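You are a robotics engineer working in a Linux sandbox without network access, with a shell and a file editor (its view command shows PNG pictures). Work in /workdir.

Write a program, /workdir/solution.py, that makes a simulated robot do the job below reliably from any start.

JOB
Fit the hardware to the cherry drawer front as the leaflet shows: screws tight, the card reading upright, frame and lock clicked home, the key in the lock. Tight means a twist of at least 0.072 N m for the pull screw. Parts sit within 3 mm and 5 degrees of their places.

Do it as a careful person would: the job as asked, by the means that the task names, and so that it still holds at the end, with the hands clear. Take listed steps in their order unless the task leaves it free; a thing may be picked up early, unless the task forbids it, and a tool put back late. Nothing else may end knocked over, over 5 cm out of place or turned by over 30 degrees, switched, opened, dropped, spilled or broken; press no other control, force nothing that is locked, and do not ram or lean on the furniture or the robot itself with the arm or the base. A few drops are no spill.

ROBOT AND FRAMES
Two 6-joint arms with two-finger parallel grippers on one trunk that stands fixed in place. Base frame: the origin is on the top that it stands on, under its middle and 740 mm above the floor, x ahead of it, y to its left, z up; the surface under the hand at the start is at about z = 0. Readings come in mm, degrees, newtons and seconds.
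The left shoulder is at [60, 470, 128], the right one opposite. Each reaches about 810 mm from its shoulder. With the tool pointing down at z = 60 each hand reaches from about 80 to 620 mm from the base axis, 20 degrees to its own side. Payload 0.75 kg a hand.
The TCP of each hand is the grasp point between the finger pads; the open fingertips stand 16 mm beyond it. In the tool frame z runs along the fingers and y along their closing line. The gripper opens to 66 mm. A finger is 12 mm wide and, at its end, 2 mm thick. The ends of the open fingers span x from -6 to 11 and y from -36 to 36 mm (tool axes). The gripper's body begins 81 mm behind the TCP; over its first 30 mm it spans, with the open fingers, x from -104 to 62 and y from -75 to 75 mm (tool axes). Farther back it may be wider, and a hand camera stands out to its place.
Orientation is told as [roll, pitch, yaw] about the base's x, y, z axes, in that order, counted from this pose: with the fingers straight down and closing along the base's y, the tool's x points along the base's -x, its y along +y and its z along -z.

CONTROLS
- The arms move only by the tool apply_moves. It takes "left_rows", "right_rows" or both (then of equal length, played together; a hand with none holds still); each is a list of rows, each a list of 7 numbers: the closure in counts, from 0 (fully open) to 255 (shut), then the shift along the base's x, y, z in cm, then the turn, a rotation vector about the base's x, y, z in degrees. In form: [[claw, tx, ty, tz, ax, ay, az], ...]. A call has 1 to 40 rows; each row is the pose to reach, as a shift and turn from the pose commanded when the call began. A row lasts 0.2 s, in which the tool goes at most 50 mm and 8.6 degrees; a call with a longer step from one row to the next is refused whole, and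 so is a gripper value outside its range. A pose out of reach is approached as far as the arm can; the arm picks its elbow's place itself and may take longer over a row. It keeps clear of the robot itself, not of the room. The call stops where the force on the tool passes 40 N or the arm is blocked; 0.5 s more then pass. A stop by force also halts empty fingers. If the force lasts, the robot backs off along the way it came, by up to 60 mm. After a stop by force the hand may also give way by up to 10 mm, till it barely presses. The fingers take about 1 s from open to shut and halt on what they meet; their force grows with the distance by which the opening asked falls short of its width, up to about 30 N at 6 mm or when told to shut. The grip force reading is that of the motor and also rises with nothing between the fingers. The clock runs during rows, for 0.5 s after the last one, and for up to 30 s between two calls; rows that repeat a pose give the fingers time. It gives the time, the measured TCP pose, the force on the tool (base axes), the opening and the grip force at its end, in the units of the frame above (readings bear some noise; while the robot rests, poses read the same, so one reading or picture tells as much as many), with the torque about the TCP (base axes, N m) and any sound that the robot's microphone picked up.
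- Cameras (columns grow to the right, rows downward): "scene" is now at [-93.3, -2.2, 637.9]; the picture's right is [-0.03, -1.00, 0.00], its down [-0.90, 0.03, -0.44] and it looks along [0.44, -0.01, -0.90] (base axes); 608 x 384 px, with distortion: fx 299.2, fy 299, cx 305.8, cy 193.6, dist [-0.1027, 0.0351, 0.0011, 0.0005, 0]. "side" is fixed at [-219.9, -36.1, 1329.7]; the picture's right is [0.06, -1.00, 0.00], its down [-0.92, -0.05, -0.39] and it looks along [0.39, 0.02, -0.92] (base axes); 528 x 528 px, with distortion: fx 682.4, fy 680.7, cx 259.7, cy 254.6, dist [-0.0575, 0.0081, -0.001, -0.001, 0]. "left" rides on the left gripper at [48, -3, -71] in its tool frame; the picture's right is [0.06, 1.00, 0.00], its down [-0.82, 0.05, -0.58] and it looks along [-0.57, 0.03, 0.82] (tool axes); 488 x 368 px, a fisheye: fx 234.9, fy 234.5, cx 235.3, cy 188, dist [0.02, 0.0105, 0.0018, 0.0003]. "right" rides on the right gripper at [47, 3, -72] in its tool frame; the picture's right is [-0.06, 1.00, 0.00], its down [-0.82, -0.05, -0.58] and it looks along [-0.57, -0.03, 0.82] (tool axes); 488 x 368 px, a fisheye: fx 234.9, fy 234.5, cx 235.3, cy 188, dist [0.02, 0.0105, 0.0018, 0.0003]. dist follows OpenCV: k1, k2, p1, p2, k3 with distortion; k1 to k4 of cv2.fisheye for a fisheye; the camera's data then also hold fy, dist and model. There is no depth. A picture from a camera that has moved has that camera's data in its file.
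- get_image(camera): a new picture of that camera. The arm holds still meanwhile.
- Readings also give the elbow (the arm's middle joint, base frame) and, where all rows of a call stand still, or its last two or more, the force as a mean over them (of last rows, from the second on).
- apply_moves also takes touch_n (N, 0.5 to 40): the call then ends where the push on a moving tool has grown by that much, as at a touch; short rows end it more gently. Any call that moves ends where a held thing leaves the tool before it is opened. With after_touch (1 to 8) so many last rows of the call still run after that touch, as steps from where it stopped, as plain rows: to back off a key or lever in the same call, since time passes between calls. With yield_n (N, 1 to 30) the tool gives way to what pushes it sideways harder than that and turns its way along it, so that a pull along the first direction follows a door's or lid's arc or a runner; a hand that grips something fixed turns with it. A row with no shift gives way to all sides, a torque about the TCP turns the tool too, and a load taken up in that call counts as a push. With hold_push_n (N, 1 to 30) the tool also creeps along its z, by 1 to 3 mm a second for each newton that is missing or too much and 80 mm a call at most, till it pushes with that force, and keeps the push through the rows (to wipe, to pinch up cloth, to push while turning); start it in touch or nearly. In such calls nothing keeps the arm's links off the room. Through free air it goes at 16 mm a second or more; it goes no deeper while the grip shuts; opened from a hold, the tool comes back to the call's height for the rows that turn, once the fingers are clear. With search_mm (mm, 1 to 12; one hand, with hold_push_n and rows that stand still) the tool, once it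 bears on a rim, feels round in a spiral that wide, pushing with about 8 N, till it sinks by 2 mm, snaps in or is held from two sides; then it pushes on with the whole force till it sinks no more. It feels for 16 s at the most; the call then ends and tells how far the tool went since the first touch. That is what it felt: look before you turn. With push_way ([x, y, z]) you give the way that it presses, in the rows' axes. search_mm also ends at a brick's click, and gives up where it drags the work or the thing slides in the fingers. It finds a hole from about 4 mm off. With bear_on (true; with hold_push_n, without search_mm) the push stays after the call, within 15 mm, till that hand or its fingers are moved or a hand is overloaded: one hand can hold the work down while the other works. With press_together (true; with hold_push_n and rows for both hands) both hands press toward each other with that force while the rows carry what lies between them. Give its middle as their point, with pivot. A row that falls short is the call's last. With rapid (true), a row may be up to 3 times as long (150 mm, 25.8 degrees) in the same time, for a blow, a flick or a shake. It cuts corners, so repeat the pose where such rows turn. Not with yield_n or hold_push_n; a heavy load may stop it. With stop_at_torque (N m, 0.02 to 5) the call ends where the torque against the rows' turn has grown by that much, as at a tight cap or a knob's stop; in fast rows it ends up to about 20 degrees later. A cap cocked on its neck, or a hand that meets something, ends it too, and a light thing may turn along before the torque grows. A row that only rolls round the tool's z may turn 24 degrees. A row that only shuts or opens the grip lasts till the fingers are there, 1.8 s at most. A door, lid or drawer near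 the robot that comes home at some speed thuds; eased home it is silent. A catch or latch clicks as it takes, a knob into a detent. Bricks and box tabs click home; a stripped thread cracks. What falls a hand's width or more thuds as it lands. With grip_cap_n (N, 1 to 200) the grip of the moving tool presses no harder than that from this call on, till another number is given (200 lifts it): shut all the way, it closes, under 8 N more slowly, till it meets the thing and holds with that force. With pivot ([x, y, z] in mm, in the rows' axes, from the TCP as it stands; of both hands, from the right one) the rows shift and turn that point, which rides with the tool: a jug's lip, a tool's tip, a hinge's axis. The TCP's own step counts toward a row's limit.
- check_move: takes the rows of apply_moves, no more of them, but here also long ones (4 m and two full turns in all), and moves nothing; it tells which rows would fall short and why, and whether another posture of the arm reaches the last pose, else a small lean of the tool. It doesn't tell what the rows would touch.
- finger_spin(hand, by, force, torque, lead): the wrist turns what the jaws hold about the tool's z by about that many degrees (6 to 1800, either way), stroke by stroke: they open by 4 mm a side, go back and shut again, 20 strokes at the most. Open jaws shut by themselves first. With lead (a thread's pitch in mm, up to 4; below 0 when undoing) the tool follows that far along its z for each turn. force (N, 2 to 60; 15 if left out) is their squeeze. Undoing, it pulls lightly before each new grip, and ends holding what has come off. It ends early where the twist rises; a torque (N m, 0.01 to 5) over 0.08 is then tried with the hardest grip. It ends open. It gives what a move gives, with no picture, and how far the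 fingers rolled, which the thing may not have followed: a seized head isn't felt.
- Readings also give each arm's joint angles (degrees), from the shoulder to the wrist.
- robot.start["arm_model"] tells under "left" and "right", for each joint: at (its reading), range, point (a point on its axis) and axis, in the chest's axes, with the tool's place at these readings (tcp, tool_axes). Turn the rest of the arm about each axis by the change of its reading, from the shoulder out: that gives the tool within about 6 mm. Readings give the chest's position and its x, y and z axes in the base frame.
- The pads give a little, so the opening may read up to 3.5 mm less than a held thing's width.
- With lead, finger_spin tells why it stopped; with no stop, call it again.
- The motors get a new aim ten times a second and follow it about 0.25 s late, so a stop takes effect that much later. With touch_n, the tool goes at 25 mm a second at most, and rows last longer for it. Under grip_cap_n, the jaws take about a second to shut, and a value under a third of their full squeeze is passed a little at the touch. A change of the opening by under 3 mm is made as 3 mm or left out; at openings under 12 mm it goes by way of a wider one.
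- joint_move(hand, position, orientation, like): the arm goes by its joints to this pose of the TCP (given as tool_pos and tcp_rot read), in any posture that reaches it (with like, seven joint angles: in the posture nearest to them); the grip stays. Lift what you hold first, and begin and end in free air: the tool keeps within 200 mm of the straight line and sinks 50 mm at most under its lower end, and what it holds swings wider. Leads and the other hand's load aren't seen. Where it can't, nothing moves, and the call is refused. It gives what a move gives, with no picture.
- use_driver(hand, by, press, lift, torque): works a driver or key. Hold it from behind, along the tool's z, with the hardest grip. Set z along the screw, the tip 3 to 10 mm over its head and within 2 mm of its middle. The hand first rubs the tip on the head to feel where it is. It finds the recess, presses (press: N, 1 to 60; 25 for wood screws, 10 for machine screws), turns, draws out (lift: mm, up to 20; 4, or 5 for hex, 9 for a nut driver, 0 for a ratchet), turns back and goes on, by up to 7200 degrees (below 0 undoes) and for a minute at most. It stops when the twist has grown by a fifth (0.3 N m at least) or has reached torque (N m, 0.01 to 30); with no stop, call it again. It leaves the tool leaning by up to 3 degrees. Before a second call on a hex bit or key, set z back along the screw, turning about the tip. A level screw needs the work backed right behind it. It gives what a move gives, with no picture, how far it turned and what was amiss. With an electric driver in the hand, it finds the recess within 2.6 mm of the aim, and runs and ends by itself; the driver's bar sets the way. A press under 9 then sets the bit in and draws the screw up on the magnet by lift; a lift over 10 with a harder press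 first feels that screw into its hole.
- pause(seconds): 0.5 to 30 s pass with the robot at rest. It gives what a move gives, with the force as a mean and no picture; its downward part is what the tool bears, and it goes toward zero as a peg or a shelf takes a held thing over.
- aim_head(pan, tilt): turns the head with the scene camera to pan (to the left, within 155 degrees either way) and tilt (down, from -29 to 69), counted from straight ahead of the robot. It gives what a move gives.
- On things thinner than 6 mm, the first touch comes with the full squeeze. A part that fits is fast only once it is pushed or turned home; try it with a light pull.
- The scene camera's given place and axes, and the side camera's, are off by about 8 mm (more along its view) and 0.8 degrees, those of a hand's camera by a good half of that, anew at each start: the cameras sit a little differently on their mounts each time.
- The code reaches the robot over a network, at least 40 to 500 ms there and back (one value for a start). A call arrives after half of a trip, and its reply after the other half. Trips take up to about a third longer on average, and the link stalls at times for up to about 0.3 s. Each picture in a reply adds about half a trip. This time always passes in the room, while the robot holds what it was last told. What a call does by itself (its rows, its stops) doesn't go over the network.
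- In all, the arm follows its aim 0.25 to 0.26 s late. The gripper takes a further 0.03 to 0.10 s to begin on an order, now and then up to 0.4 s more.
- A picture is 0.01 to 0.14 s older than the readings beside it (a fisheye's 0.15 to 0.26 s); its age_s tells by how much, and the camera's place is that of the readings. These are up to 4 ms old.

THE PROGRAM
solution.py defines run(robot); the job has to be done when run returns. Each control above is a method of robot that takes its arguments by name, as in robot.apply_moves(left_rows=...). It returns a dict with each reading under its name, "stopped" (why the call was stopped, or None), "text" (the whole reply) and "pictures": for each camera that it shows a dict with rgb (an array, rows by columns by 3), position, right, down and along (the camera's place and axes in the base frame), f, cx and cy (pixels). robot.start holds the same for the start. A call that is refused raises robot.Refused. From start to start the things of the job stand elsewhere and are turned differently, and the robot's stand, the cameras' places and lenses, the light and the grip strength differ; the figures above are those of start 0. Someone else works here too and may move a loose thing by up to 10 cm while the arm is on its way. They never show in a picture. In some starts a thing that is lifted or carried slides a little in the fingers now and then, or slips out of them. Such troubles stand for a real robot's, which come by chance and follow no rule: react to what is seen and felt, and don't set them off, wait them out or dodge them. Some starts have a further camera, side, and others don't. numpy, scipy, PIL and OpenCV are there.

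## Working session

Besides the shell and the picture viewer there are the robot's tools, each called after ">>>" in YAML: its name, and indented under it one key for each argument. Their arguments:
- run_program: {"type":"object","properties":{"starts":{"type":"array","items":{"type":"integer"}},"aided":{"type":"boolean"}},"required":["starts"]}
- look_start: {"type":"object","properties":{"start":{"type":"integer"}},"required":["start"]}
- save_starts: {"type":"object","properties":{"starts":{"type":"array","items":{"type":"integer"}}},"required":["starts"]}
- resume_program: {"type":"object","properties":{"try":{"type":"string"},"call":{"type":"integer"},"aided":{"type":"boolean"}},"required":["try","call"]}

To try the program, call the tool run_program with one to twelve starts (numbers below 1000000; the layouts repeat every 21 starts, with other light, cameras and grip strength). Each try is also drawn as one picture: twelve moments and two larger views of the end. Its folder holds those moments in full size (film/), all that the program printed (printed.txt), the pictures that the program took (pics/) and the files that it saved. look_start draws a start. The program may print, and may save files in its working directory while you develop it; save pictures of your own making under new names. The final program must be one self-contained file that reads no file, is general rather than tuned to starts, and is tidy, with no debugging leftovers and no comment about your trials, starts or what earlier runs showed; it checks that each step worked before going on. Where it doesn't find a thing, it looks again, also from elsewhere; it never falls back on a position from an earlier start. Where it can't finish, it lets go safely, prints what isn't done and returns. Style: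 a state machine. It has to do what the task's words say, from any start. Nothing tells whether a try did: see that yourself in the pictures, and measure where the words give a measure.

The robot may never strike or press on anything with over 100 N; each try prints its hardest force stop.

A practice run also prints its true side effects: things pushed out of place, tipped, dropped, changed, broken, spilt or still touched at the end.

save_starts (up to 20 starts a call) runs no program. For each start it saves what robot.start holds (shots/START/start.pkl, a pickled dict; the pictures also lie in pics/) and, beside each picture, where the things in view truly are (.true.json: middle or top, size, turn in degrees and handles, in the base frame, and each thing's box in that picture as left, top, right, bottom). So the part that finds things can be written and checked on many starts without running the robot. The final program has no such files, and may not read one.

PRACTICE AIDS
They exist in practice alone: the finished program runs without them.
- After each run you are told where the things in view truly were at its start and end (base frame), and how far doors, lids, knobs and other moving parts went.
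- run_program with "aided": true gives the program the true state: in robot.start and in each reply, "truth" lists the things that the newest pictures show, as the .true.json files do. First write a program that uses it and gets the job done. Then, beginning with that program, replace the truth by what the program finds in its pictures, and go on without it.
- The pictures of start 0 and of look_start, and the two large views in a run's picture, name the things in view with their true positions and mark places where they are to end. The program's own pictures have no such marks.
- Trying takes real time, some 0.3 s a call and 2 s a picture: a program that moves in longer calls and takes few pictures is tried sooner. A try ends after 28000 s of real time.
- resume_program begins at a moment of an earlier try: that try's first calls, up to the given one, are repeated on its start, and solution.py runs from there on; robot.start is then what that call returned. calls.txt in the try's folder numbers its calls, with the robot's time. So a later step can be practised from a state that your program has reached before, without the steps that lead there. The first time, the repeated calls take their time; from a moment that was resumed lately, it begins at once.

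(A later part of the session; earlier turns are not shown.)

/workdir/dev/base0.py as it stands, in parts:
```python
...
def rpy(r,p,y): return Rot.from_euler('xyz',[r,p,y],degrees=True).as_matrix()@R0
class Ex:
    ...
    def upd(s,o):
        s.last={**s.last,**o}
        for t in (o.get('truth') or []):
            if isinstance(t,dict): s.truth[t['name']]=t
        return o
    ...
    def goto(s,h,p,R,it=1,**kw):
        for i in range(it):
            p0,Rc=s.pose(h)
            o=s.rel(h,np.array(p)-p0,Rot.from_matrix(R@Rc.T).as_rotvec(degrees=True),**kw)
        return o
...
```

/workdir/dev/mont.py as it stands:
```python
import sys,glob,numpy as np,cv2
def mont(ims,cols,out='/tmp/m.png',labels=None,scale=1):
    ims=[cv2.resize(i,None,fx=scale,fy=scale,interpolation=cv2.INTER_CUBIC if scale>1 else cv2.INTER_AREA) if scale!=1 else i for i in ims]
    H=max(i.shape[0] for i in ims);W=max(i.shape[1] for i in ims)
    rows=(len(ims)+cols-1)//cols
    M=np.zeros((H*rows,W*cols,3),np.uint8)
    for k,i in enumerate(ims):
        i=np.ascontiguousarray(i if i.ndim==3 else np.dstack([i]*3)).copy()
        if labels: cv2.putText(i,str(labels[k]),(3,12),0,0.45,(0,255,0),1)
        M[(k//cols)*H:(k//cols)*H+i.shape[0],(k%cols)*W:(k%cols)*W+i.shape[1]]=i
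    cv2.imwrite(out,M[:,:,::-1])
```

```bash
cd /workdir; head -80 runs/005_start0/printed.txt | cut -c1-130; python3 -c "
import sys; sys.path.insert(0,'dev')
from mont import *
import pickle
L=pickle.load(open('runs/005_start0/log.pkl','rb'))
ims=[l[2]['pictures'][l[1]]['rgb'][::-1,::-1][90:] for l in L[:4]]
mont(ims,2,'/tmp/m.png',scale=1.7)
"
```

```text
 [521.2, 148.8, 240.1] [-0.2, -35.2, -0.1] [-8.3, 9.4, -2.4] [42.8, 23.1, 0.0, 62.6, -24.6, 68.7, 46.3] None 4.7
 [520.2, 54.7, 232.1] [0.5, -34.6, 0.0] [1.2, -0.9, 1.2] [50.3, 50.0, 0.0, 16.2, -26.2, 90.4, 44.7] None 7.2
 [500.2, 149.2, 170.1] [-0.1, -35.1, 0.3] [15.1, -15.3, 2.0] [44.6, 20.8, 0.0, 79.6, -28.9, 56.8, 55.9] None 10.0
 [500.0, 39.4, 171.5] [0.1, -35.3, -0.5] [-14.1, 19.1, -5.5] [52.9, 40.2, 0.0, 46.8, -28.7, 72.1, 56.2] None 12.7
 [238.3, 1.3, 99.0] [-0.1, -0.4, -0.2] [-7.4, 18.0, -2.0] [69.3, 31.1, 0.0, 69.5, -0.3, 79.2, 69.1] None 18.7
step 0 1 [238.5, 1.1, 98.9] [-0.1, -0.4, -0.3] [-7.2, 17.9, -2.7] [69.3, 31.2, 0.0, 69.4, -0.3, 79.2, 69.0] None 19.5
step 0 1 [240.8, 0.1, 99.0] [-0.3, -0.5, -0.3] [-8.9, 18.2, -2.7] [69.1, 31.4, 0.0, 69.0, -0.3, 79.2, 68.8] None 20.3
step 0 1 [242.1, -0.1, 99.1] [-0.3, -0.5, -0.3] [-7.9, 18.6, -2.3] [69.0, 31.5, 0.0, 68.9, -0.3, 79.2, 68.7] None 21.1
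step 0 1 [242.5, -0.1, 98.6] [-0.3, -0.5, -0.3] [-7.7, 17.1, -1.7] [68.9, 31.6, 0.0, 68.8, -0.3, 79.2, 68.6] None 21.9
step 0 1 [244.0, -0.3, 98.6] [-0.3, -0.5, -0.3] [-7.4, 19.6, -2.6] [68.8, 31.7, 0.0, 68.7, -0.3, 79.2, 68.5] None 22.7
step 0 1 [245.0, -0.0, 98.9] [-0.3, -0.5, -0.3] [-6.0, 13.2, -1.7] [68.7, 31.7, 0.0, 68.6, -0.3, 79.2, 68.4] None 23.6
step 0 1 [246.1, 1.2, 98.8] [-0.1, -0.4, -0.3] [-7.5, 17.7, -3.0] [68.4, 31.8, 0.0, 68.4, -0.3, 79.6, 68.2] None 24.4
step 0 1 [247.4, 0.6, 98.5] [0.0, -0.3, -0.3] [-7.3, 18.5, -3.6] [68.3, 32.0, 0.0, 68.0, -0.3, 79.8, 68.1] None 25.2
step 0 -1 [247.5, 0.5, 98.5] [0.0, -0.3, -0.2] [-3.1, 8.9, 0.5] [68.3, 32.0, 0.0, 68.0, -0.3, 79.8, 68.1] None 25.9
step 0 -1 [247.5, 0.5, 98.4] [0.0, -0.3, -0.2] [-1.5, 4.7, 1.1] [68.3, 32.1, 0.0, 68.0, -0.3, 79.8, 68.1] None 26.7
step 0 -1 [247.5, 0.5, 98.3] [0.0, -0.3, -0.2] [0.6, -0.6, 3.3] [68.3, 32.1, 0.0, 68.0, -0.3, 79.8, 68.1] None 27.5
step 0 -1 [247.4, 0.5, 98.1] [0.0, -0.3, -0.3] [0.4, 0.3, 2.8] [68.3, 32.1, 0.0, 68.0, -0.3, 79.8, 68.1] None 28.3
step 0 -1 [246.2, 0.1, 97.9] [0.0, -0.3, -0.3] [-0.6, 3.6, 2.7] [68.5, 32.1, 0.0, 68.1, -0.2, 79.8, 68.2] None 29.1
step 0 -1 [245.0, 0.1, 97.5] [0.1, -0.3, -0.3] [2.7, -4.6, 5.0] [68.6, 32.1, 0.0, 68.1, -0.2, 79.8, 68.3] None 29.9
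step 0 -1 [244.1, -0.2, 97.2] [0.2, -0.2, -0.3] [3.4, -6.4, 4.5] [68.7, 32.1, 0.0, 68.2, -0.2, 79.8, 68.4] None 30.6
step 0 -1 [242.9, -0.4, 96.3] [0.2, -0.2, -0.4] [2.8, -7.3, 5.4] [68.8, 32.1, 0.0, 68.3, -0.2, 79.7, 68.5] None 31.4
step 0 -1 [241.8, -0.1, 95.8] [0.3, -0.2, -0.4] [3.9, -8.4, 4.7] [69.0, 32.1, 0.0, 68.5, -0.2, 79.7, 68.6] None 32.2
step 0 -1 [240.3, -0.1, 95.4] [0.4, -0.1, -0.4] [4.8, -8.9, 4.3] [69.1, 32.1, 0.0, 68.6, -0.2, 79.7, 68.7] None 33.0
step 0 -1 [240.0, -0.1, 95.0] [0.4, -0.1, -0.4] [4.7, -8.3, 3.8] [69.1, 32.1, 0.0, 68.6, -0.2, 79.6, 68.8] None 33.8
step 0 -1 [238.8, -0.5, 94.5] [0.5, -0.1, -0.4] [3.9, -9.5, 3.6] [69.3, 32.1, 0.0, 68.7, -0.2, 79.6, 68.9] None 34.6
step 0 1 [238.5, 0.1, 93.5] [0.6, -0.1, -0.4] [3.8, -11.3, 4.1] [69.3, 32.1, 0.0, 68.9, -0.2, 79.5, 68.9] None 35.4
step 0 1 [238.5, 0.2, 93.3] [0.6, -0.1, -0.4] [1.0, -4.1, 0.6] [69.3, 32.1, 0.0, 69.0, -0.2, 79.5, 68.9] None 36.2
step 0 1 [238.5, 0.2, 93.3] [0.6, -0.1, -0.4] [-2.2, 4.0, -0.9] [69.3, 32.1, 0.0, 69.0, -0.2, 79.5, 68.9] None 37.0
step 0 1 [239.4, 0.5, 93.3] [0.6, -0.1, -0.3] [-2.6, 8.2, -2.5] [69.2, 32.1, 0.0, 68.9, -0.2, 79.5, 68.9] None 37.7
step 1 1 [240.4, 0.9, 93.4] [0.5, -0.1, -0.3] [-1.4, 6.2, -0.2] [69.1, 32.1, 0.0, 68.9, -0.2, 79.5, 68.7] None 38.5
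step 1 1 [240.7, 1.1, 93.3] [0.6, -0.1, -0.3] [3.7, -9.6, 3.3] [69.0, 32.1, 0.0, 68.9, -0.2, 79.5, 68.7] None 39.3
step 1 1 [240.4, 2.5, 91.0] [0.9, 0.1, -0.3] [4.6, -13.6, 2.2] [69.0, 32.1, 0.0, 69.4, -0.2, 79.3, 68.7] None 40.1
step 1 1 [240.9, 2.9, 91.0] [0.8, 0.1, -0.3] [5.3, -13.0, 2.6] [68.9, 32.1, 0.0, 69.4, -0.2, 79.3, 68.6] None 40.9
step 1 1 [241.1, 4.7, 88.0] [1.1, 0.2, -0.3] [5.6, -15.8, 1.7] [68.9, 32.1, 0.0, 70.0, -0.2, 79.0, 68.5] None 41.7
step 1 1 [240.6, 5.6, 86.8] [1.3, 0.2, -0.3] [6.3, -17.3, 1.4] [68.8, 32.1, 0.0, 70.3, -0.2, 79.0, 68.5] None 42.4
step 1 1 [240.4, 6.5, 85.6] [1.4, 0.3, -0.3] [6.1, -18.9, 2.0] [68.8, 32.0, 0.0, 70.6, -0.2, 78.8, 68.5] None 43.2
step 1 1 [240.5, 7.4, 85.0] [1.6, 0.3, -0.3] [6.8, -19.9, 0.7] [68.8, 32.0, 0.0, 70.8, -0.2, 78.8, 68.5] None 44.0
step 1 -1 [240.6, 7.4, 85.0] [1.5, 0.3, -0.3] [2.9, -10.0, -1.2] [68.8, 32.0, 0.0, 70.8, -0.2, 78.8, 68.5] None 44.8
step 1 -1 [240.6, 7.3, 85.2] [1.5, 0.3, -0.3] [0.5, -0.3, -3.6] [68.8, 32.0, 0.0, 70.8, -0.2, 78.8, 68.5] None 45.6
step 1 -1 [241.0, 6.0, 86.6] [1.2, 0.2, -0.3] [-2.3, 7.2, -5.8] [68.8, 32.0, 0.0, 70.5, -0.2, 78.8, 68.5] None 46.4
step 1 -1 [241.0, 5.8, 87.3] [1.2, 0.2, -0.3] [-3.4, 8.6, -6.6] [68.8, 32.0, 0.0, 70.4, -0.2, 78.9, 68.5] None 47.2
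step 1 -1 [241.6, 4.8, 88.9] [1.0, 0.1, -0.3] [-3.5, 10.2, -5.6] [68.8, 31.9, 0.0, 70.0, -0.2, 79.0, 68.5] None 48.0
step 1 -1 [242.1, 3.5, 91.6] [0.7, 0.0, -0.3] [-4.6, 11.4, -4.7] [68.8, 31.9, 0.0, 69.5, -0.2, 79.2, 68.5] None 48.7
step 1 -1 [241.8, 1.9, 93.5] [0.5, -0.1, -0.4] [-5.1, 14.0, -3.4] [68.8, 31.9, 0.0, 69.2, -0.2, 79.3, 68.5] None 49.5
step 1 -1 [241.8, 1.4, 94.0] [0.4, -0.1, -0.4] [-5.4, 15.4, -4.4] [68.9, 32.0, 0.0, 69.1, -0.2, 79.3, 68.5] None 50.3
step 1 -1 [241.7, 0.5, 95.4] [0.2, -0.2, -0.4] [-5.2, 16.4, -3.4] [68.9, 32.0, 0.0, 68.8, -0.2, 79.5, 68.5] None 51.1
step 1 -1 [242.0, -0.8, 98.1] [0.0, -0.2, -0.4] [-6.3, 18.3, -3.9] [69.0, 32.0, 0.0, 68.2, -0.2, 79.8, 68.6] None 51.9
step 1 -1 [241.9, -1.9, 99.2] [0.0, -0.3, -0.4] [-6.8, 19.7, -2.4] [69.0, 32.1, 0.0, 67.9, -0.2, 80.0, 68.6] None 52.7
step 1 -1 [242.0, -2.6, 98.7] [0.0, -0.3, -0.4] [-6.7, 20.1, -2.2] [69.0, 32.2, 0.0, 67.6, -0.2, 80.0, 68.7] None 53.5
step 1 1 [241.9, -2.8, 98.8] [0.0, -0.3, -0.4] [-6.6, 19.2, -2.9] [69.0, 32.3, 0.0, 67.6, -0.2, 80.0, 68.7] None 54.3
step 1 1 [241.9, -2.8, 98.7] [0.0, -0.3, -0.4] [2.4, -4.7, 3.6] [69.0, 32.3, 0.0, 67.6, -0.2, 80.0, 68.7] None 55.1
step 1 1 [241.4, -1.3, 96.7] [0.3, -0.1, -0.4] [3.1, -8.2, 4.9] [69.0, 32.3, 0.0, 68.0, -0.2, 79.9, 68.7] None 55.9
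step 1 1 [241.3, -0.8, 95.3] [0.4, -0.1, -0.4] [3.5, -9.8, 4.4] [69.0, 32.3, 0.0, 68.3, -0.2, 79.8, 68.7] None 56.7
step 2 1 [241.3, -0.7, 95.1] [0.4, -0.1, -0.4] [3.7, -8.5, 4.0] [69.0, 32.3, 0.0, 68.3, -0.2, 79.8, 68.7] None 57.4
step 2 1 [241.2, -0.4, 95.0] [0.5, -0.1, -0.4] [-3.1, 6.9, -3.7] [69.0, 32.3, 0.0, 68.3, -0.2, 79.8, 68.7] None 58.2
step 2 1 [240.9, 0.0, 95.1] [0.6, 0.0, -0.4] [-1.6, 7.6, -4.5] [69.0, 32.3, 0.0, 68.3, -0.2, 80.0, 68.7] None 59.0
step 2 1 [240.8, 0.3, 95.2] [0.7, 0.0, -0.4] [-2.3, 5.6, -2.5] [69.0, 32.3, 0.0, 68.3, -0.2, 80.1, 68.7] None 59.8
step 2 1 [240.8, 0.6, 95.3] [0.8, 0.1, -0.4] [-1.8, 4.9, -3.7] [69.0, 32.3, 0.0, 68.3, -0.2, 80.2, 68.7] None 60.6
step 2 1 [240.6, 0.9, 95.5] [0.9, 0.1, -0.4] [-0.6, 3.5, -3.0] [69.0, 32.3, 0.0, 68.2, -0.2, 80.3, 68.7] None 61.4
step 2 1 [240.7, 0.9, 95.6] [0.8, 0.1, -0.4] [-0.7, 2.2, -3.6] [69.0, 32.3, 0.0, 68.2, -0.2, 80.4, 68.7] None 62.1
step 2 1 [240.4, 1.4, 95.7] [1.0, 0.1, -0.4] [-1.6, 2.7, -4.7] [69.0, 32.3, 0.0, 68.2, -0.2, 80.5, 68.7] None 62.9
step 2 -1 [240.4, 1.3, 95.9] [0.9, 0.1, -0.4] [-1.7, 4.4, -3.4] [69.0, 32.2, 0.0, 68.2, -0.2, 80.5, 68.7] None 63.7
step 2 -1 [240.5, 1.2, 96.0] [0.9, 0.1, -0.4] [-0.5, 2.2, -2.4] [69.0, 32.2, 0.0, 68.2, -0.2, 80.5, 68.7] None 64.5
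step 2 -1 [240.5, 1.2, 96.1] [0.9, 0.1, -0.4] [1.4, -1.0, -0.6] [69.0, 32.2, 0.0, 68.2, -0.2, 80.5, 68.7] None 65.3
step 2 -1 [240.5, 1.0, 96.2] [0.9, 0.1, -0.4] [1.7, -2.7, 1.4] [69.0, 32.2, 0.0, 68.2, -0.2, 80.5, 68.7] None 66.1
step 2 -1 [240.7, 0.4, 96.1] [0.7, 0.1, -0.4] [1.5, -4.1, 1.8] [69.0, 32.2, 0.0, 68.2, -0.2, 80.3, 68.7] None 66.9
step 2 -1 [240.9, -0.1, 95.8] [0.6, 0.0, -0.4] [2.6, -8.6, 3.9] [69.0, 32.2, 0.0, 68.2, -0.2, 80.1, 68.7] None 67.6
step 2 -1 [240.8, -0.4, 95.8] [0.5, 0.0, -0.4] [3.5, -8.4, 3.9] [69.0, 32.2, 0.0, 68.2, -0.2, 80.0, 68.7] None 68.4
step 2 -1 [240.9, 0.1, 94.3] [0.5, 0.0, -0.4] [3.8, -9.5, 5.5] [69.0, 32.2, 0.0, 68.5, -0.2, 79.7, 68.7] None 69.2
step 2 -1 [240.9, 0.2, 94.1] [0.5, 0.0, -0.4] [3.2, -9.0, 3.9] [69.0, 32.2, 0.0, 68.6, -0.2, 79.7, 68.7] None 70.0
step 2 -1 [241.1, -0.3, 93.9] [0.4, -0.1, -0.4] [2.9, -8.6, 3.9] [69.0, 32.2, 0.0, 68.6, -0.2, 79.5, 68.7] None 70.8
step 2 -1 [240.9, -0.1, 93.0] [0.3, -0.1, -0.4] [3.2, -9.2, 5.3] [69.0, 32.2, 0.0, 68.8, -0.2, 79.2, 68.7] None 71.6
step 2 -1 [240.9, -0.1, 92.8] [0.3, -0.1, -0.4] [-0.2, 0.4, 2.7] [69.0, 32.2, 0.0, 68.8, -0.2, 79.2, 68.7] None 72.3
step 2 1 [240.9, -0.1, 92.8] [0.3, -0.1, -0.4] [-0.1, 1.0, 1.6] [69.0, 32.2, 0.0, 68.9, -0.2, 79.2, 68.7] None 73.2
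step 2 1 [240.9, -0.1, 92.7] [0.3, -0.1, -0.4] [-0.8, 2.9, -0.1] [69.0, 32.2, 0.0, 68.9, -0.2, 79.2, 68.7] None 73.9
step 2 1 [240.9, -0.1, 92.7] [0.3, -0.1, -0.4] [0.4, -3.8, -0.3] [69.0, 32.2, 0.0, 68.8, -0.2, 79.2, 68.7] None 74.7
step 2 1 [240.8, 0.4, 92.7] [0.5, 0.0, -0.4] [-3.7, 9.3, -3.0] [69.0, 32.2, 0.0, 68.8, -0.2, 79.4, 68.7] None 75.5
 [335.3, -4.9, 60.6] [0.2, 0.2, 7.3] [-13.6, 22.1, -2.1] [59.8, 44.5, 0.0, 53.2, 0.2, 82.6, 67.0] None 78.1
 [335.8, -5.3, 28.5] [-0.2, 0.0, 6.8] [0.5, -2.8, 5.7] [59.8, 45.8, 0.0, 57.0, 0.2, 77.1, 66.5] None 80.3
push [327.2, -2.9, 18.0] [0.9, 0.5, 6.7] [11.1, -15.6, 4.1] [60.5, 45.8, 0.0, 59.1, 0.1, 76.1, 67.1] None 81.5
```

View /tmp/m.png

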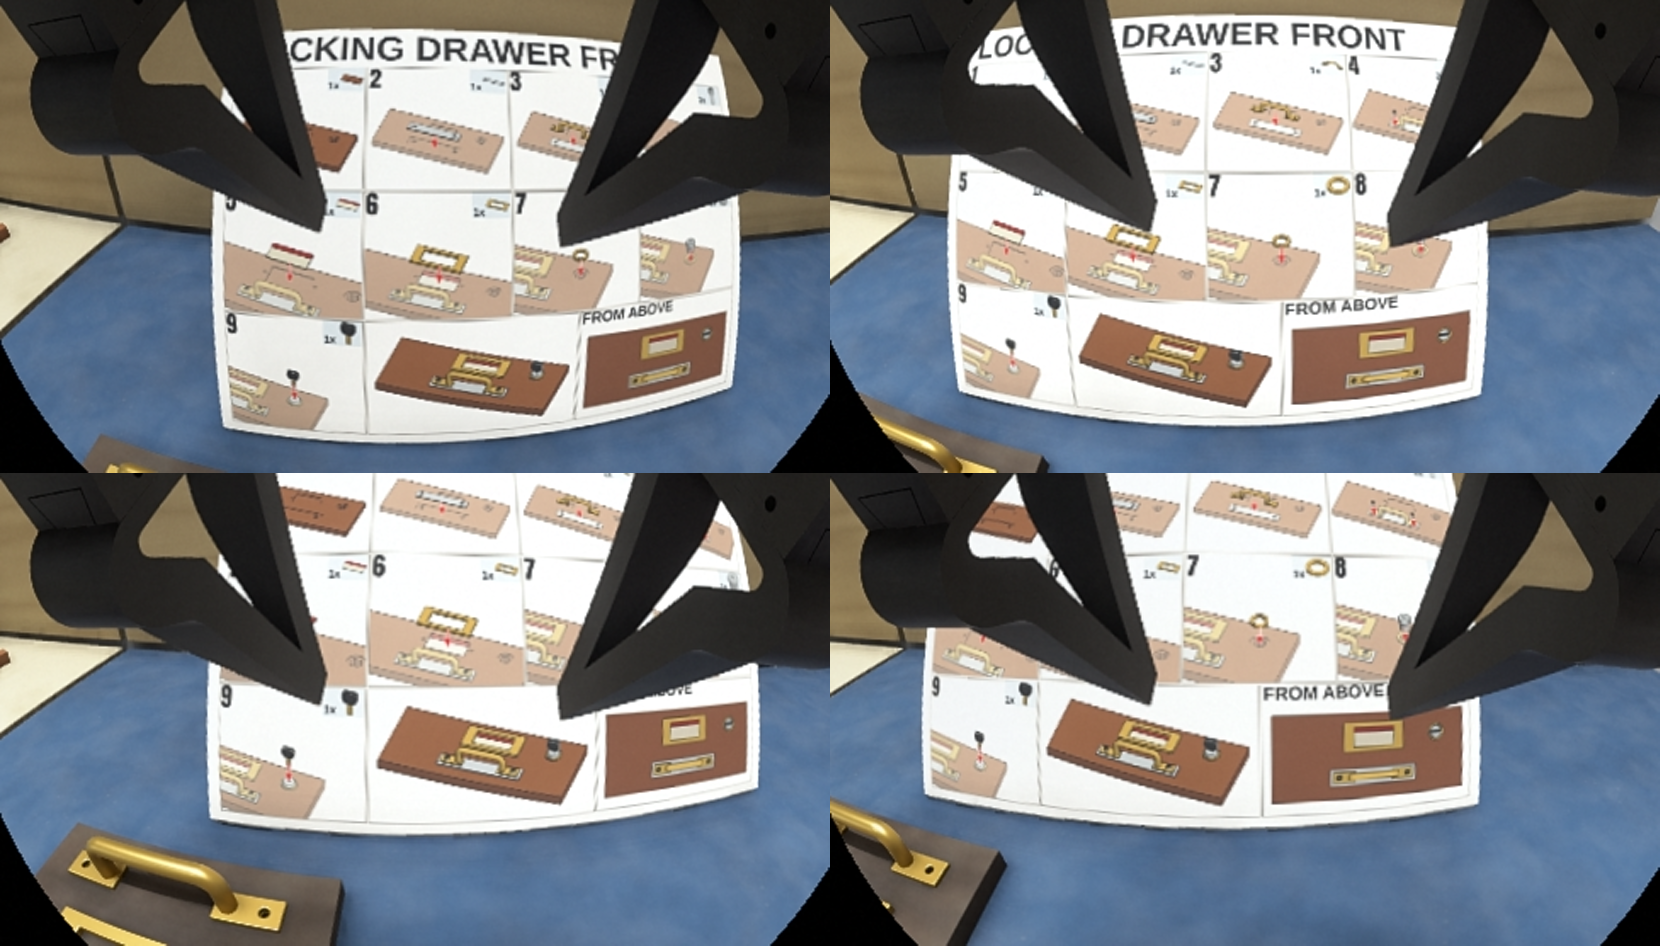

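```bash
cd /workdir; cat > dev/kin.py <<'EOF'
JO=[0,1,3,4,5,6]
class Kin:
    def __init__(s,m,chest):
        s.at=np.array(m['at'])[JO]; s.pt=np.array(m['point'])[JO]+chest
        s.ax=np.array(m['axis'])[JO]; s.ax/=np.linalg.norm(s.ax,axis=1)[:,None]
        s.tcp=np.array(m['tcp'])+chest
        s.R=Rot.from_matrix(np.array(m['tool_axes']).T).as_matrix()
    def fk(s,q):
        R=np.eye(3); t=np.zeros(3); ax=[];pt=[]
        for a,p,d in zip(s.ax,s.pt,np.radians(q-s.at)):
            ax.append(R@a); pt.append(R@p+t)
            Rj=Rot.from_rotvec(a*d).as_matrix()
            t=t+R@(p-Rj@p); R=R@Rj
        p=R@s.tcp+t; ax=np.array(ax); pt=np.array(pt)
        J=np.vstack([np.cross(ax,p-pt).T*np.pi/180,ax.T])
        return p,R@s.R,J
EOF
cat dev/base0.py dev/kin.py > solution.py; cat >> solution.py <<'EOF'
def run(robot):
    e=Ex(robot)
    K={h:Kin(robot.start['arm_model'][h],np.array([0,0,128.])) for h in ('left','right')}
    log=[]
    for pl,pr,yl,yr in (([250,20,90],[250,-280,200],-90,0),([330,280,90],[200,0,210],-90,0),([450,280,100],[240,-20,90],0,90)):
        e.goto('right',[250,-250,230],rpy(0,0,0)); e.goto('left',[300,250,200],rpy(0,0,0))
        e.goto('left',pl,rpy(0,0,yl),it=2); e.goto('right',pr,rpy(0,0,yr),it=2)
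        q={h:np.array(e.last[h+'_joint angles'])[JO] for h in K}
        for d in [.2]*8+[-.2]*14+[.2]*10:
            rows={}
            for h in K:
                dq=np.array([.5,1,1,1,1,1])*d*np.array([1,-1,1,1,1,1])
                p0,R0_,_=K[h].fk(q[h]); q[h]=q[h]+dq; p1,R1,_=K[h].fk(q[h])
                rows[h+'_rows']=[[0,*map(float,(p1-p0)/10),*map(float,Rot.from_matrix(R1@R0_.T).as_rotvec(degrees=True))]]*4
            o=e.upd(robot.apply_moves(**rows))
            log.append(({h:q[h].copy() for h in K},{k:v for k,v in o.items() if k not in('pictures','truth')}))
    print(o['text'])
    pickle.dump((robot.start['arm_model'],log),open('fr.pkl','wb'))
EOF
```

```text
(no output)
```

>>> run_program:
  starts: [0,7]

```text
start 0: the program ran to its end; ended at 170 s after 114 calls; force stops 0; side effects: none; picture: runs/006_start0/film.png
truly, at the start (base frame, mm): cherry drawer front middle [232.0, -15.0, 10.0], turned -83.0 degrees; pull backplate middle [387.0, 289.0, 26.0], turned -88.0 degrees; drawer pull middle [503.0, 293.0, 31.0], turned -88.0 degrees; label card middle [183.0, -358.0, 31.0], turned -52.0 degrees; lock ring middle [328.0, 288.0, 26.0], turned -88.0 degrees; drawer key middle [331.0, 228.0, 25.0], turned -88.0 degrees; pull screw middle [234.0, -257.0, 32.0], turned -78.0 degrees; pull screw middle [273.0, -249.0, 32.0], turned -78.0 degrees; card frame middle [448.0, 291.0, 16.0], turned -88.0 degrees; drawer lock middle [326.0, 348.0, 16.0], turned -88.0 degrees; hardware board middle [413.0, 290.0, 14.0], turned -88.0 degrees; electric cross screwdriver middle [382.0, -285.0, 159.0], turned -99.0 degrees; way bar (green end pushed in: it drives in; red: o middle [377.0, -284.0, 108.0], slid to 5.0 (shut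 -5.0, open 5.0); electric cross screwdriver shaft middle [383.0, -285.0, 55.0], turned to -0.0 degrees (shut 0.0, open 360.0); screw block middle [253.0, -253.0, 15.0], turned -78.0 degrees; cross screwdriver middle [370.0, -367.0, 101.0], turned -99.0 degrees
truly, at the end (base frame, mm): cherry drawer front middle [232.0, -15.0, 10.0], turned -83.0 degrees; pull backplate middle [387.0, 289.0, 26.0], turned -88.0 degrees; drawer pull middle [503.0, 293.0, 31.0], turned -88.0 degrees; label card middle [183.0, -358.0, 31.0], turned -52.0 degrees; lock ring middle [328.0, 288.0, 26.0], turned -88.0 degrees; drawer key middle [331.0, 228.0, 25.0], turned -88.0 degrees; card frame middle [448.0, 291.0, 16.0], turned -88.0 degrees; drawer lock middle [326.0, 348.0, 16.0], turned -88.0 degrees; hardware board middle [413.0, 290.0, 14.0], turned -88.0 degrees; screw block middle [253.0, -253.0, 15.0], turned -78.0 degrees; drawer front leaflet middle [682.0, 98.0, 133.0], turned -86.0 degrees; electric cross screwdriver middle [382.0, -285.0, 159.0], turned -99.0 degrees; tool block middle [376.0, -327.0, 35.0], turned -99.0 degrees; card rest middle [183.0, -358.0, 15.0], turned -52.0 degrees; cross screwdriver middle [370.0, -367.0, 101.0], turned -99.0 degrees
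truly, parts that move: way bar (green end pushed in: it drives in; red: o slides from -5 (shut) to 5 (open) mm: 5 at the start, 5 to 5 on the way, 5 at the end; electric cross screwdriver shaft turns from 0 (shut) to 360 (open) degrees: -0 at the start, -0 to -0 on the way, -0 at the end
time_s: 170.4
left_tool_pos: [447.1, 277.8, 90.5]
left_tcp_rot: [0.2, 2.0, 0.8]
left_contact_force: [12.8, -5.3, -3.0]
left_mean force: [13.72, -5.85, -2.47]
left_moment: [-0.1, -0.36, -0.06]
left_grip_width: 66.0
left_grasp_force: 0.1
left_joint angles: [26.1, 19.5, 0.0, 90.2, 0.8, 72.2, 26.5]
left_elbow: [200.0, 401.1, 391.0]
right_tool_pos: [232.8, -20.0, 81.6]
right_tcp_rot: [1.3, 1.4, 89.9]
right_contact_force: [7.9, 18.2, 1.4]
right_mean force: [6.6, 14.96, -0.63]
right_moment: [-0.24, 0.02, 0.06]
right_grip_width: 66.0
right_grasp_force: 0.0
right_joint angles: [68.7, 29.4, 0.0, 75.9, 0.7, 76.6, -21.5]
right_elbow: [131.9, -284.9, 359.9]
left joints allow a turn about the tool's z of: [200.0, -140.0]
right joints allow a turn about the tool's z of: [190.0, -150.0]
chest position: [0.2, -0.0, 128.0]
chest axes: [[1.0, 0.0, 0.0], [0.0, 1.0, 0.0], [0.0, 0.0, 1.0]]
head pan, tilt: [-1.9, 63.8]

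start 7: the program ran to its end; ended at 185 s after 114 calls; force stops 0; side effects: none; picture: runs/006_start7/film.png
truly, at the start (base frame, mm): cherry drawer front middle [266.0, -68.0, 10.0], turned -78.0 degrees; pull backplate middle [361.0, 287.0, 26.0], turned -116.0 degrees; drawer pull middle [465.0, 236.0, 31.0], turned -116.0 degrees; label card middle [212.0, -414.0, 31.0], turned -97.0 degrees; lock ring middle [308.0, 314.0, 26.0], turned -116.0 degrees; drawer key middle [282.0, 259.0, 25.0], turned -116.0 degrees; pull screw middle [199.0, -301.0, 32.0], turned -102.0 degrees; pull screw middle [239.0, -309.0, 32.0], turned -102.0 degrees; card frame middle [416.0, 260.0, 16.0], turned -116.0 degrees; drawer lock middle [335.0, 367.0, 16.0], turned -116.0 degrees; hardware board middle [384.0, 276.0, 14.0], turned -116.0 degrees; electric cross screwdriver middle [401.0, -335.0, 159.0], turned -84.0 degrees; way bar (green end pushed in: it drives in; red: o middle [396.0, -336.0, 108.0], slid to 5.0 (shut -5.0, open 5.0); electric cross screwdriver shaft middle [401.0, -335.0, 55.0], turned to -0.0 degrees (shut 0.0, open 360.0); screw block middle [219.0, -305.0, 15.0], turned -102.0 degrees; drawer front leaflet middle [716.0, -13.0, 133.0], turned -92.0 degrees
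truly, at the end (base frame, mm): cherry drawer front middle [266.0, -68.0, 10.0], turned -78.0 degrees; pull backplate middle [361.0, 287.0, 26.0], turned -116.0 degrees; drawer pull middle [465.0, 236.0, 31.0], turned -116.0 degrees; label card middle [212.0, -414.0, 31.0], turned -97.0 degrees; lock ring middle [308.0, 314.0, 26.0], turned -116.0 degrees; drawer key middle [282.0, 259.0, 25.0], turned -116.0 degrees; card frame middle [416.0, 260.0, 16.0], turned -116.0 degrees; drawer lock middle [335.0, 367.0, 16.0], turned -116.0 degrees; hardware board middle [384.0, 276.0, 14.0], turned -116.0 degrees; screw block middle [219.0, -305.0, 15.0], turned -102.0 degrees; way bar (green end pushed in: it drives in; red: o middle [396.0, -336.0, 108.0], slid to 5.0 (shut -5.0, open 5.0); electric cross screwdriver middle [401.0, -335.0, 159.0], turned -84.0 degrees; drawer front leaflet middle [716.0, -13.0, 133.0], turned -92.0 degrees; tool block middle [406.0, -377.0, 35.0], turned -84.0 degrees; card rest middle [212.0, -414.0, 15.0], turned -97.0 degrees; cross screwdriver middle [410.0, -418.0, 101.0], turned -84.0 degrees
truly, parts that move: way bar (green end pushed in: it drives in; red: o slides from -5 (shut) to 5 (open) mm: 5 at the start, 5 to 5 on the way, 5 at the end; electric cross screwdriver shaft turns from 0 (shut) to 360 (open) degrees: -0 at the start, -0 to -0 on the way, -0 at the end
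time_s: 184.8
left_tool_pos: [445.2, 278.8, 90.4]
left_tcp_rot: [-0.1, 1.9, 0.5]
left_contact_force: [16.6, -8.3, -0.7]
left_mean force: [17.12, -8.13, -1.23]
left_moment: [0.06, -0.14, -0.01]
left_grip_width: 65.9
left_grasp_force: 0.1
left_joint angles: [26.0, 19.0, 0.0, 91.0, 1.0, 71.7, 26.0]
left_elbow: [198.1, 403.1, 392.1]
right_tool_pos: [234.5, -20.5, 78.7]
right_tcp_rot: [1.5, 1.4, 89.8]
right_contact_force: [6.7, 15.2, -2.0]
right_mean force: [7.76, 17.9, -1.85]
right_moment: [0.35, -0.19, 0.01]
right_grip_width: 65.9
right_grasp_force: 0.0
right_joint angles: [68.4, 29.5, 0.0, 76.2, 0.9, 76.2, -21.6]
right_elbow: [133.0, -284.1, 359.9]
left joints allow a turn about the tool's z of: [200.0, -140.0]
right joints allow a turn about the tool's z of: [190.0, -150.0]
chest position: [-0.2, 0.0, 128.0]
chest axes: [[1.0, 0.0, 0.0], [0.0, 1.0, 0.0], [0.0, 0.0, 1.0]]
head pan, tilt: [-4.9, 50.8]
```

```bash
cd /workdir; python3 -c "import matplotlib; print(matplotlib.__version__)"; cat > dev/plot.py <<'EOF'
import numpy as np, cv2
COL=[(220,30,30),(30,150,30),(30,30,220),(200,140,0),(160,0,160),(0,160,160),(0,0,0),(120,120,120)]
def plot(series,title='',W=330,H=260,line=True):
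    im=np.full((H,W,3),255,np.uint8)
    xs=np.concatenate([np.asarray(s[0],float) for s in series]); ys=np.concatenate([np.asarray(s[1],float) for s in series])
    x0,x1,y0,y1=xs.min(),xs.max(),ys.min(),ys.max()
    f=lambda x,y:(int(40+(x-x0)/(x1-x0+1e-9)*(W-50)),int(H-20-(y-y0)/(y1-y0+1e-9)*(H-40)))
    if y0<0<y1: cv2.line(im,f(x0,0),f(x1,0),(200,200,200))
    if x0<0<x1: cv2.line(im,f(0,y0),f(0,y1),(200,200,200))
    for k,(x,y) in enumerate(series):
        P=[f(a,b) for a,b in zip(x,y)]
        for i,p in enumerate(P):
            cv2.circle(im,p,1,COL[k%8],-1)
            if i and line: cv2.line(im,P[i-1],p,COL[k%8],1,cv2.LINE_AA)
    for t,p in ((title,(45,12)),('%.2f'%y1,(0,24)),('%.2f'%y0,(0,H-20)),('%.2f'%x0,(30,H-5)),('%.2f'%x1,(W-45,H-5))): cv2.putText(im,t,p,0,0.4,(0,0,0),1)
    return im
EOF
cat > dev/fr.py <<'EOF'
exec(open('dev/base0.py').read()); exec(open('dev/kin.py').read())
import sys; sys.path.insert(0,'dev')
from plot import plot; from mont import mont
S=[[] for _ in range(6)]; S2=[[] for _ in range(6)]
for run in ['006_start0','006_start7']:
  m,log=pickle.load(open(f'runs/{run}/fr.pkl','rb'))
  for h in ['left','right']:
    K=Kin(m[h],np.array([0,0,128.]))
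    for b in range(3):
        Q=[];C=[];Tq=[];E=[]
        for qc,o in log[b*32:b*32+32]:
            q=np.array(o[h+'_joint angles'])[JO]
            p,R,J=K.fk(q)
            E.append(np.array(o[h+'_tool_pos'])-p)
            W=np.r_[np.array(o[h+'_mean force'])/1000*180/np.pi,o[h+'_moment']]
            Tq.append(J.T@W); Q.append(q); C.append(qc[h])
        Q,C,Tq=map(np.array,(Q,C,Tq))
        print(run,h,b,'fkerr',np.round(np.mean(E,0),1),np.round(np.std(E,0),1))
        lag=C-Q
        ks=[]
        for j in range(6):
            k=np.polyfit(lag[:,j],Tq[:,j],1); ks.append(k[0])
            if b<2 or 1:
                S[j].append((C[:,j]-C[0,j],lag[:,j]-(lag[:,j].max()+lag[:,j].min())/2)); S2[j].append((lag[:,j]-(lag[:,j].max()+lag[:,j].min())/2,Tq[:,j]))
        up=lambda A:np.round(np.r_[A[5:8],A[29:32]].mean(0),2); dn=lambda A:np.round(A[17:22].mean(0),2)
        print('   K',np.round(ks,1),'half-lag',np.round((up(lag)-dn(lag))/2,2),'tq up',up(Tq),'dn',dn(Tq))
mont([plot(s,f'lag j{j}') for j,s in enumerate(S)]+[plot(s,f'tq vs lag j{j}',line=False) for j,s in enumerate(S2)],6)
EOF
python3 dev/fr.py
```

```text
006_start0 left 0 fkerr [-0.1 -0.1  0.1] [0.3 0.2 0.3]
   K [-1.4  0.7 -6.1 -0.7 -6.3 -0.1] half-lag [ 0.08 -0.68  0.02  0.13  0.34  0.09] tq up [-0.24 -0.28 -3.4  -0.2  -2.84 -0.05] dn [0.12 0.92 4.28 0.15 3.15 0.03]
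006_start0 left 1 fkerr [ 0. -0.  0.] [0.2 0.2 0.2]
   K [ -0.8   0.1 -11.4  -0.7  -6.6  -0.2] half-lag [ 0.05 -0.75  0.16  0.2   0.33  0.06] tq up [-0.23  0.1  -3.6  -0.19 -2.68 -0.04] dn [0.09 0.6  3.92 0.18 2.5  0.05]
006_start0 left 2 fkerr [ 0.   0.  -0.1] [0.2 0.2 0.2]
   K [-1.5  0.4 -9.4 -0.9 -7.8 -0.2] half-lag [ 0.07 -0.76  0.22  0.12  0.24  0.1 ] tq up [-0.31 -0.35 -4.02 -0.19 -2.93 -0.05] dn [0.2  0.68 4.07 0.15 2.78 0.04]
006_start0 right 0 fkerr [0.1 0.1 0.1] [0.2 0.2 0.2]
   K [ 0.2  1.  -9.3 -1.  -7.2 -0.1] half-lag [-0.06 -0.57  0.39  0.22  0.26  0.02] tq up [-0.24 -0.25 -3.91 -0.26 -2.68 -0.04] dn [0.11 0.92 4.21 0.21 2.39 0.01]
006_start0 right 1 fkerr [0. 0. 0.] [0.3 0.2 0.3]
   K [-1.8  0.3 -6.2 -0.7 -6.1 -0. ] half-lag [ 0.06 -0.84  0.34  0.18  0.06  0.16] tq up [-0.32 -0.98 -4.18 -0.2  -3.65 -0.01] dn [0.22 1.   3.42 0.21 2.9  0.01]
006_start0 right 2 fkerr [-0.   0.1  0. ] [0.3 0.2 0.3]
   K [-2.   0.9 -9.8 -0.8 -6.8 -0.1] half-lag [ 0.06 -0.79  0.42  0.22  0.11  0.09] tq up [-0.28 -0.54 -3.58 -0.2  -2.73 -0.05] dn [0.18 1.17 4.63 0.19 3.33 0.03]
006_start7 left 0 fkerr [-0.  -0.1  0.1] [0.3 0.2 0.3]
   K [ -1.9   1.   -9.2  -0.9 -10.2  -0.1] half-lag [ 0.11 -0.86  0.42  0.21  0.11  0.12] tq up [-0.38 -0.73 -4.19 -0.24 -3.11 -0.03] dn [0.21 1.55 5.65 0.21 3.93 0.05]
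006_start7 left 1 fkerr [ 0.1 -0.  -0. ] [0.2 0.2 0.2]
   K [ -0.9   0.5 -10.   -0.9  -7.   -0.1] half-lag [ 0.04 -0.76  0.43  0.12  0.14  0.  ] tq up [-0.23 -0.29 -3.89 -0.22 -2.65 -0.06] dn [0.12 0.9  4.75 0.19 2.82 0.03]
006_start7 left 2 fkerr [-0.1  0.   0.1] [0.2 0.2 0.2]
   K [ -1.5   0.5 -10.3  -0.6  -9.4  -0.1] half-lag [ 0.15 -0.89  0.32  0.08  0.25  0.1 ] tq up [-0.19 -0.2  -4.07 -0.15 -3.06 -0.04] dn [0.24 1.03 4.82 0.18 3.18 0.04]
006_start7 right 0 fkerr [0.1 0.1 0. ] [0.2 0.2 0.2]
   K [  0.1   0.8 -10.4  -1.2  -6.5  -0.1] half-lag [-0.08 -0.56  0.27  0.18  0.26  0.04] tq up [-0.15 -0.22 -4.04 -0.19 -2.75 -0.02] dn [0.16 0.56 3.36 0.28 2.1  0.04]
006_start7 right 1 fkerr [ 0.  -0.1  0. ] [0.3 0.2 0.3]
   K [-1.6  1.1 -0.3 -0.7 -7.4 -0.1] half-lag [ 0.06 -0.68  0.1   0.29  0.18  0.18] tq up [-0.32 -0.37 -2.71 -0.22 -2.55 -0.01] dn [0.2  1.13 3.72 0.2  3.16 0.02]
006_start7 right 2 fkerr [ 0.   0.1 -0.1] [0.4 0.2 0.3]
   K [-1.5  0.7 -7.2 -0.8 -4.7 -0.2] half-lag [ 0.09 -0.7   0.25  0.2   0.08  0.07] tq up [-0.3  -0.48 -3.55 -0.23 -2.76 -0.05] dn [0.19 0.26 2.69 0.2  2.18 0.06]Traceback (most recent call last):
  File "<string>", line 1, in <module>
    import matplotlib; print(matplotlib.__version__)
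    ^^^^^^^^^^^^^^^^^
ModuleNotFoundError: No module named 'matplotlib'
```

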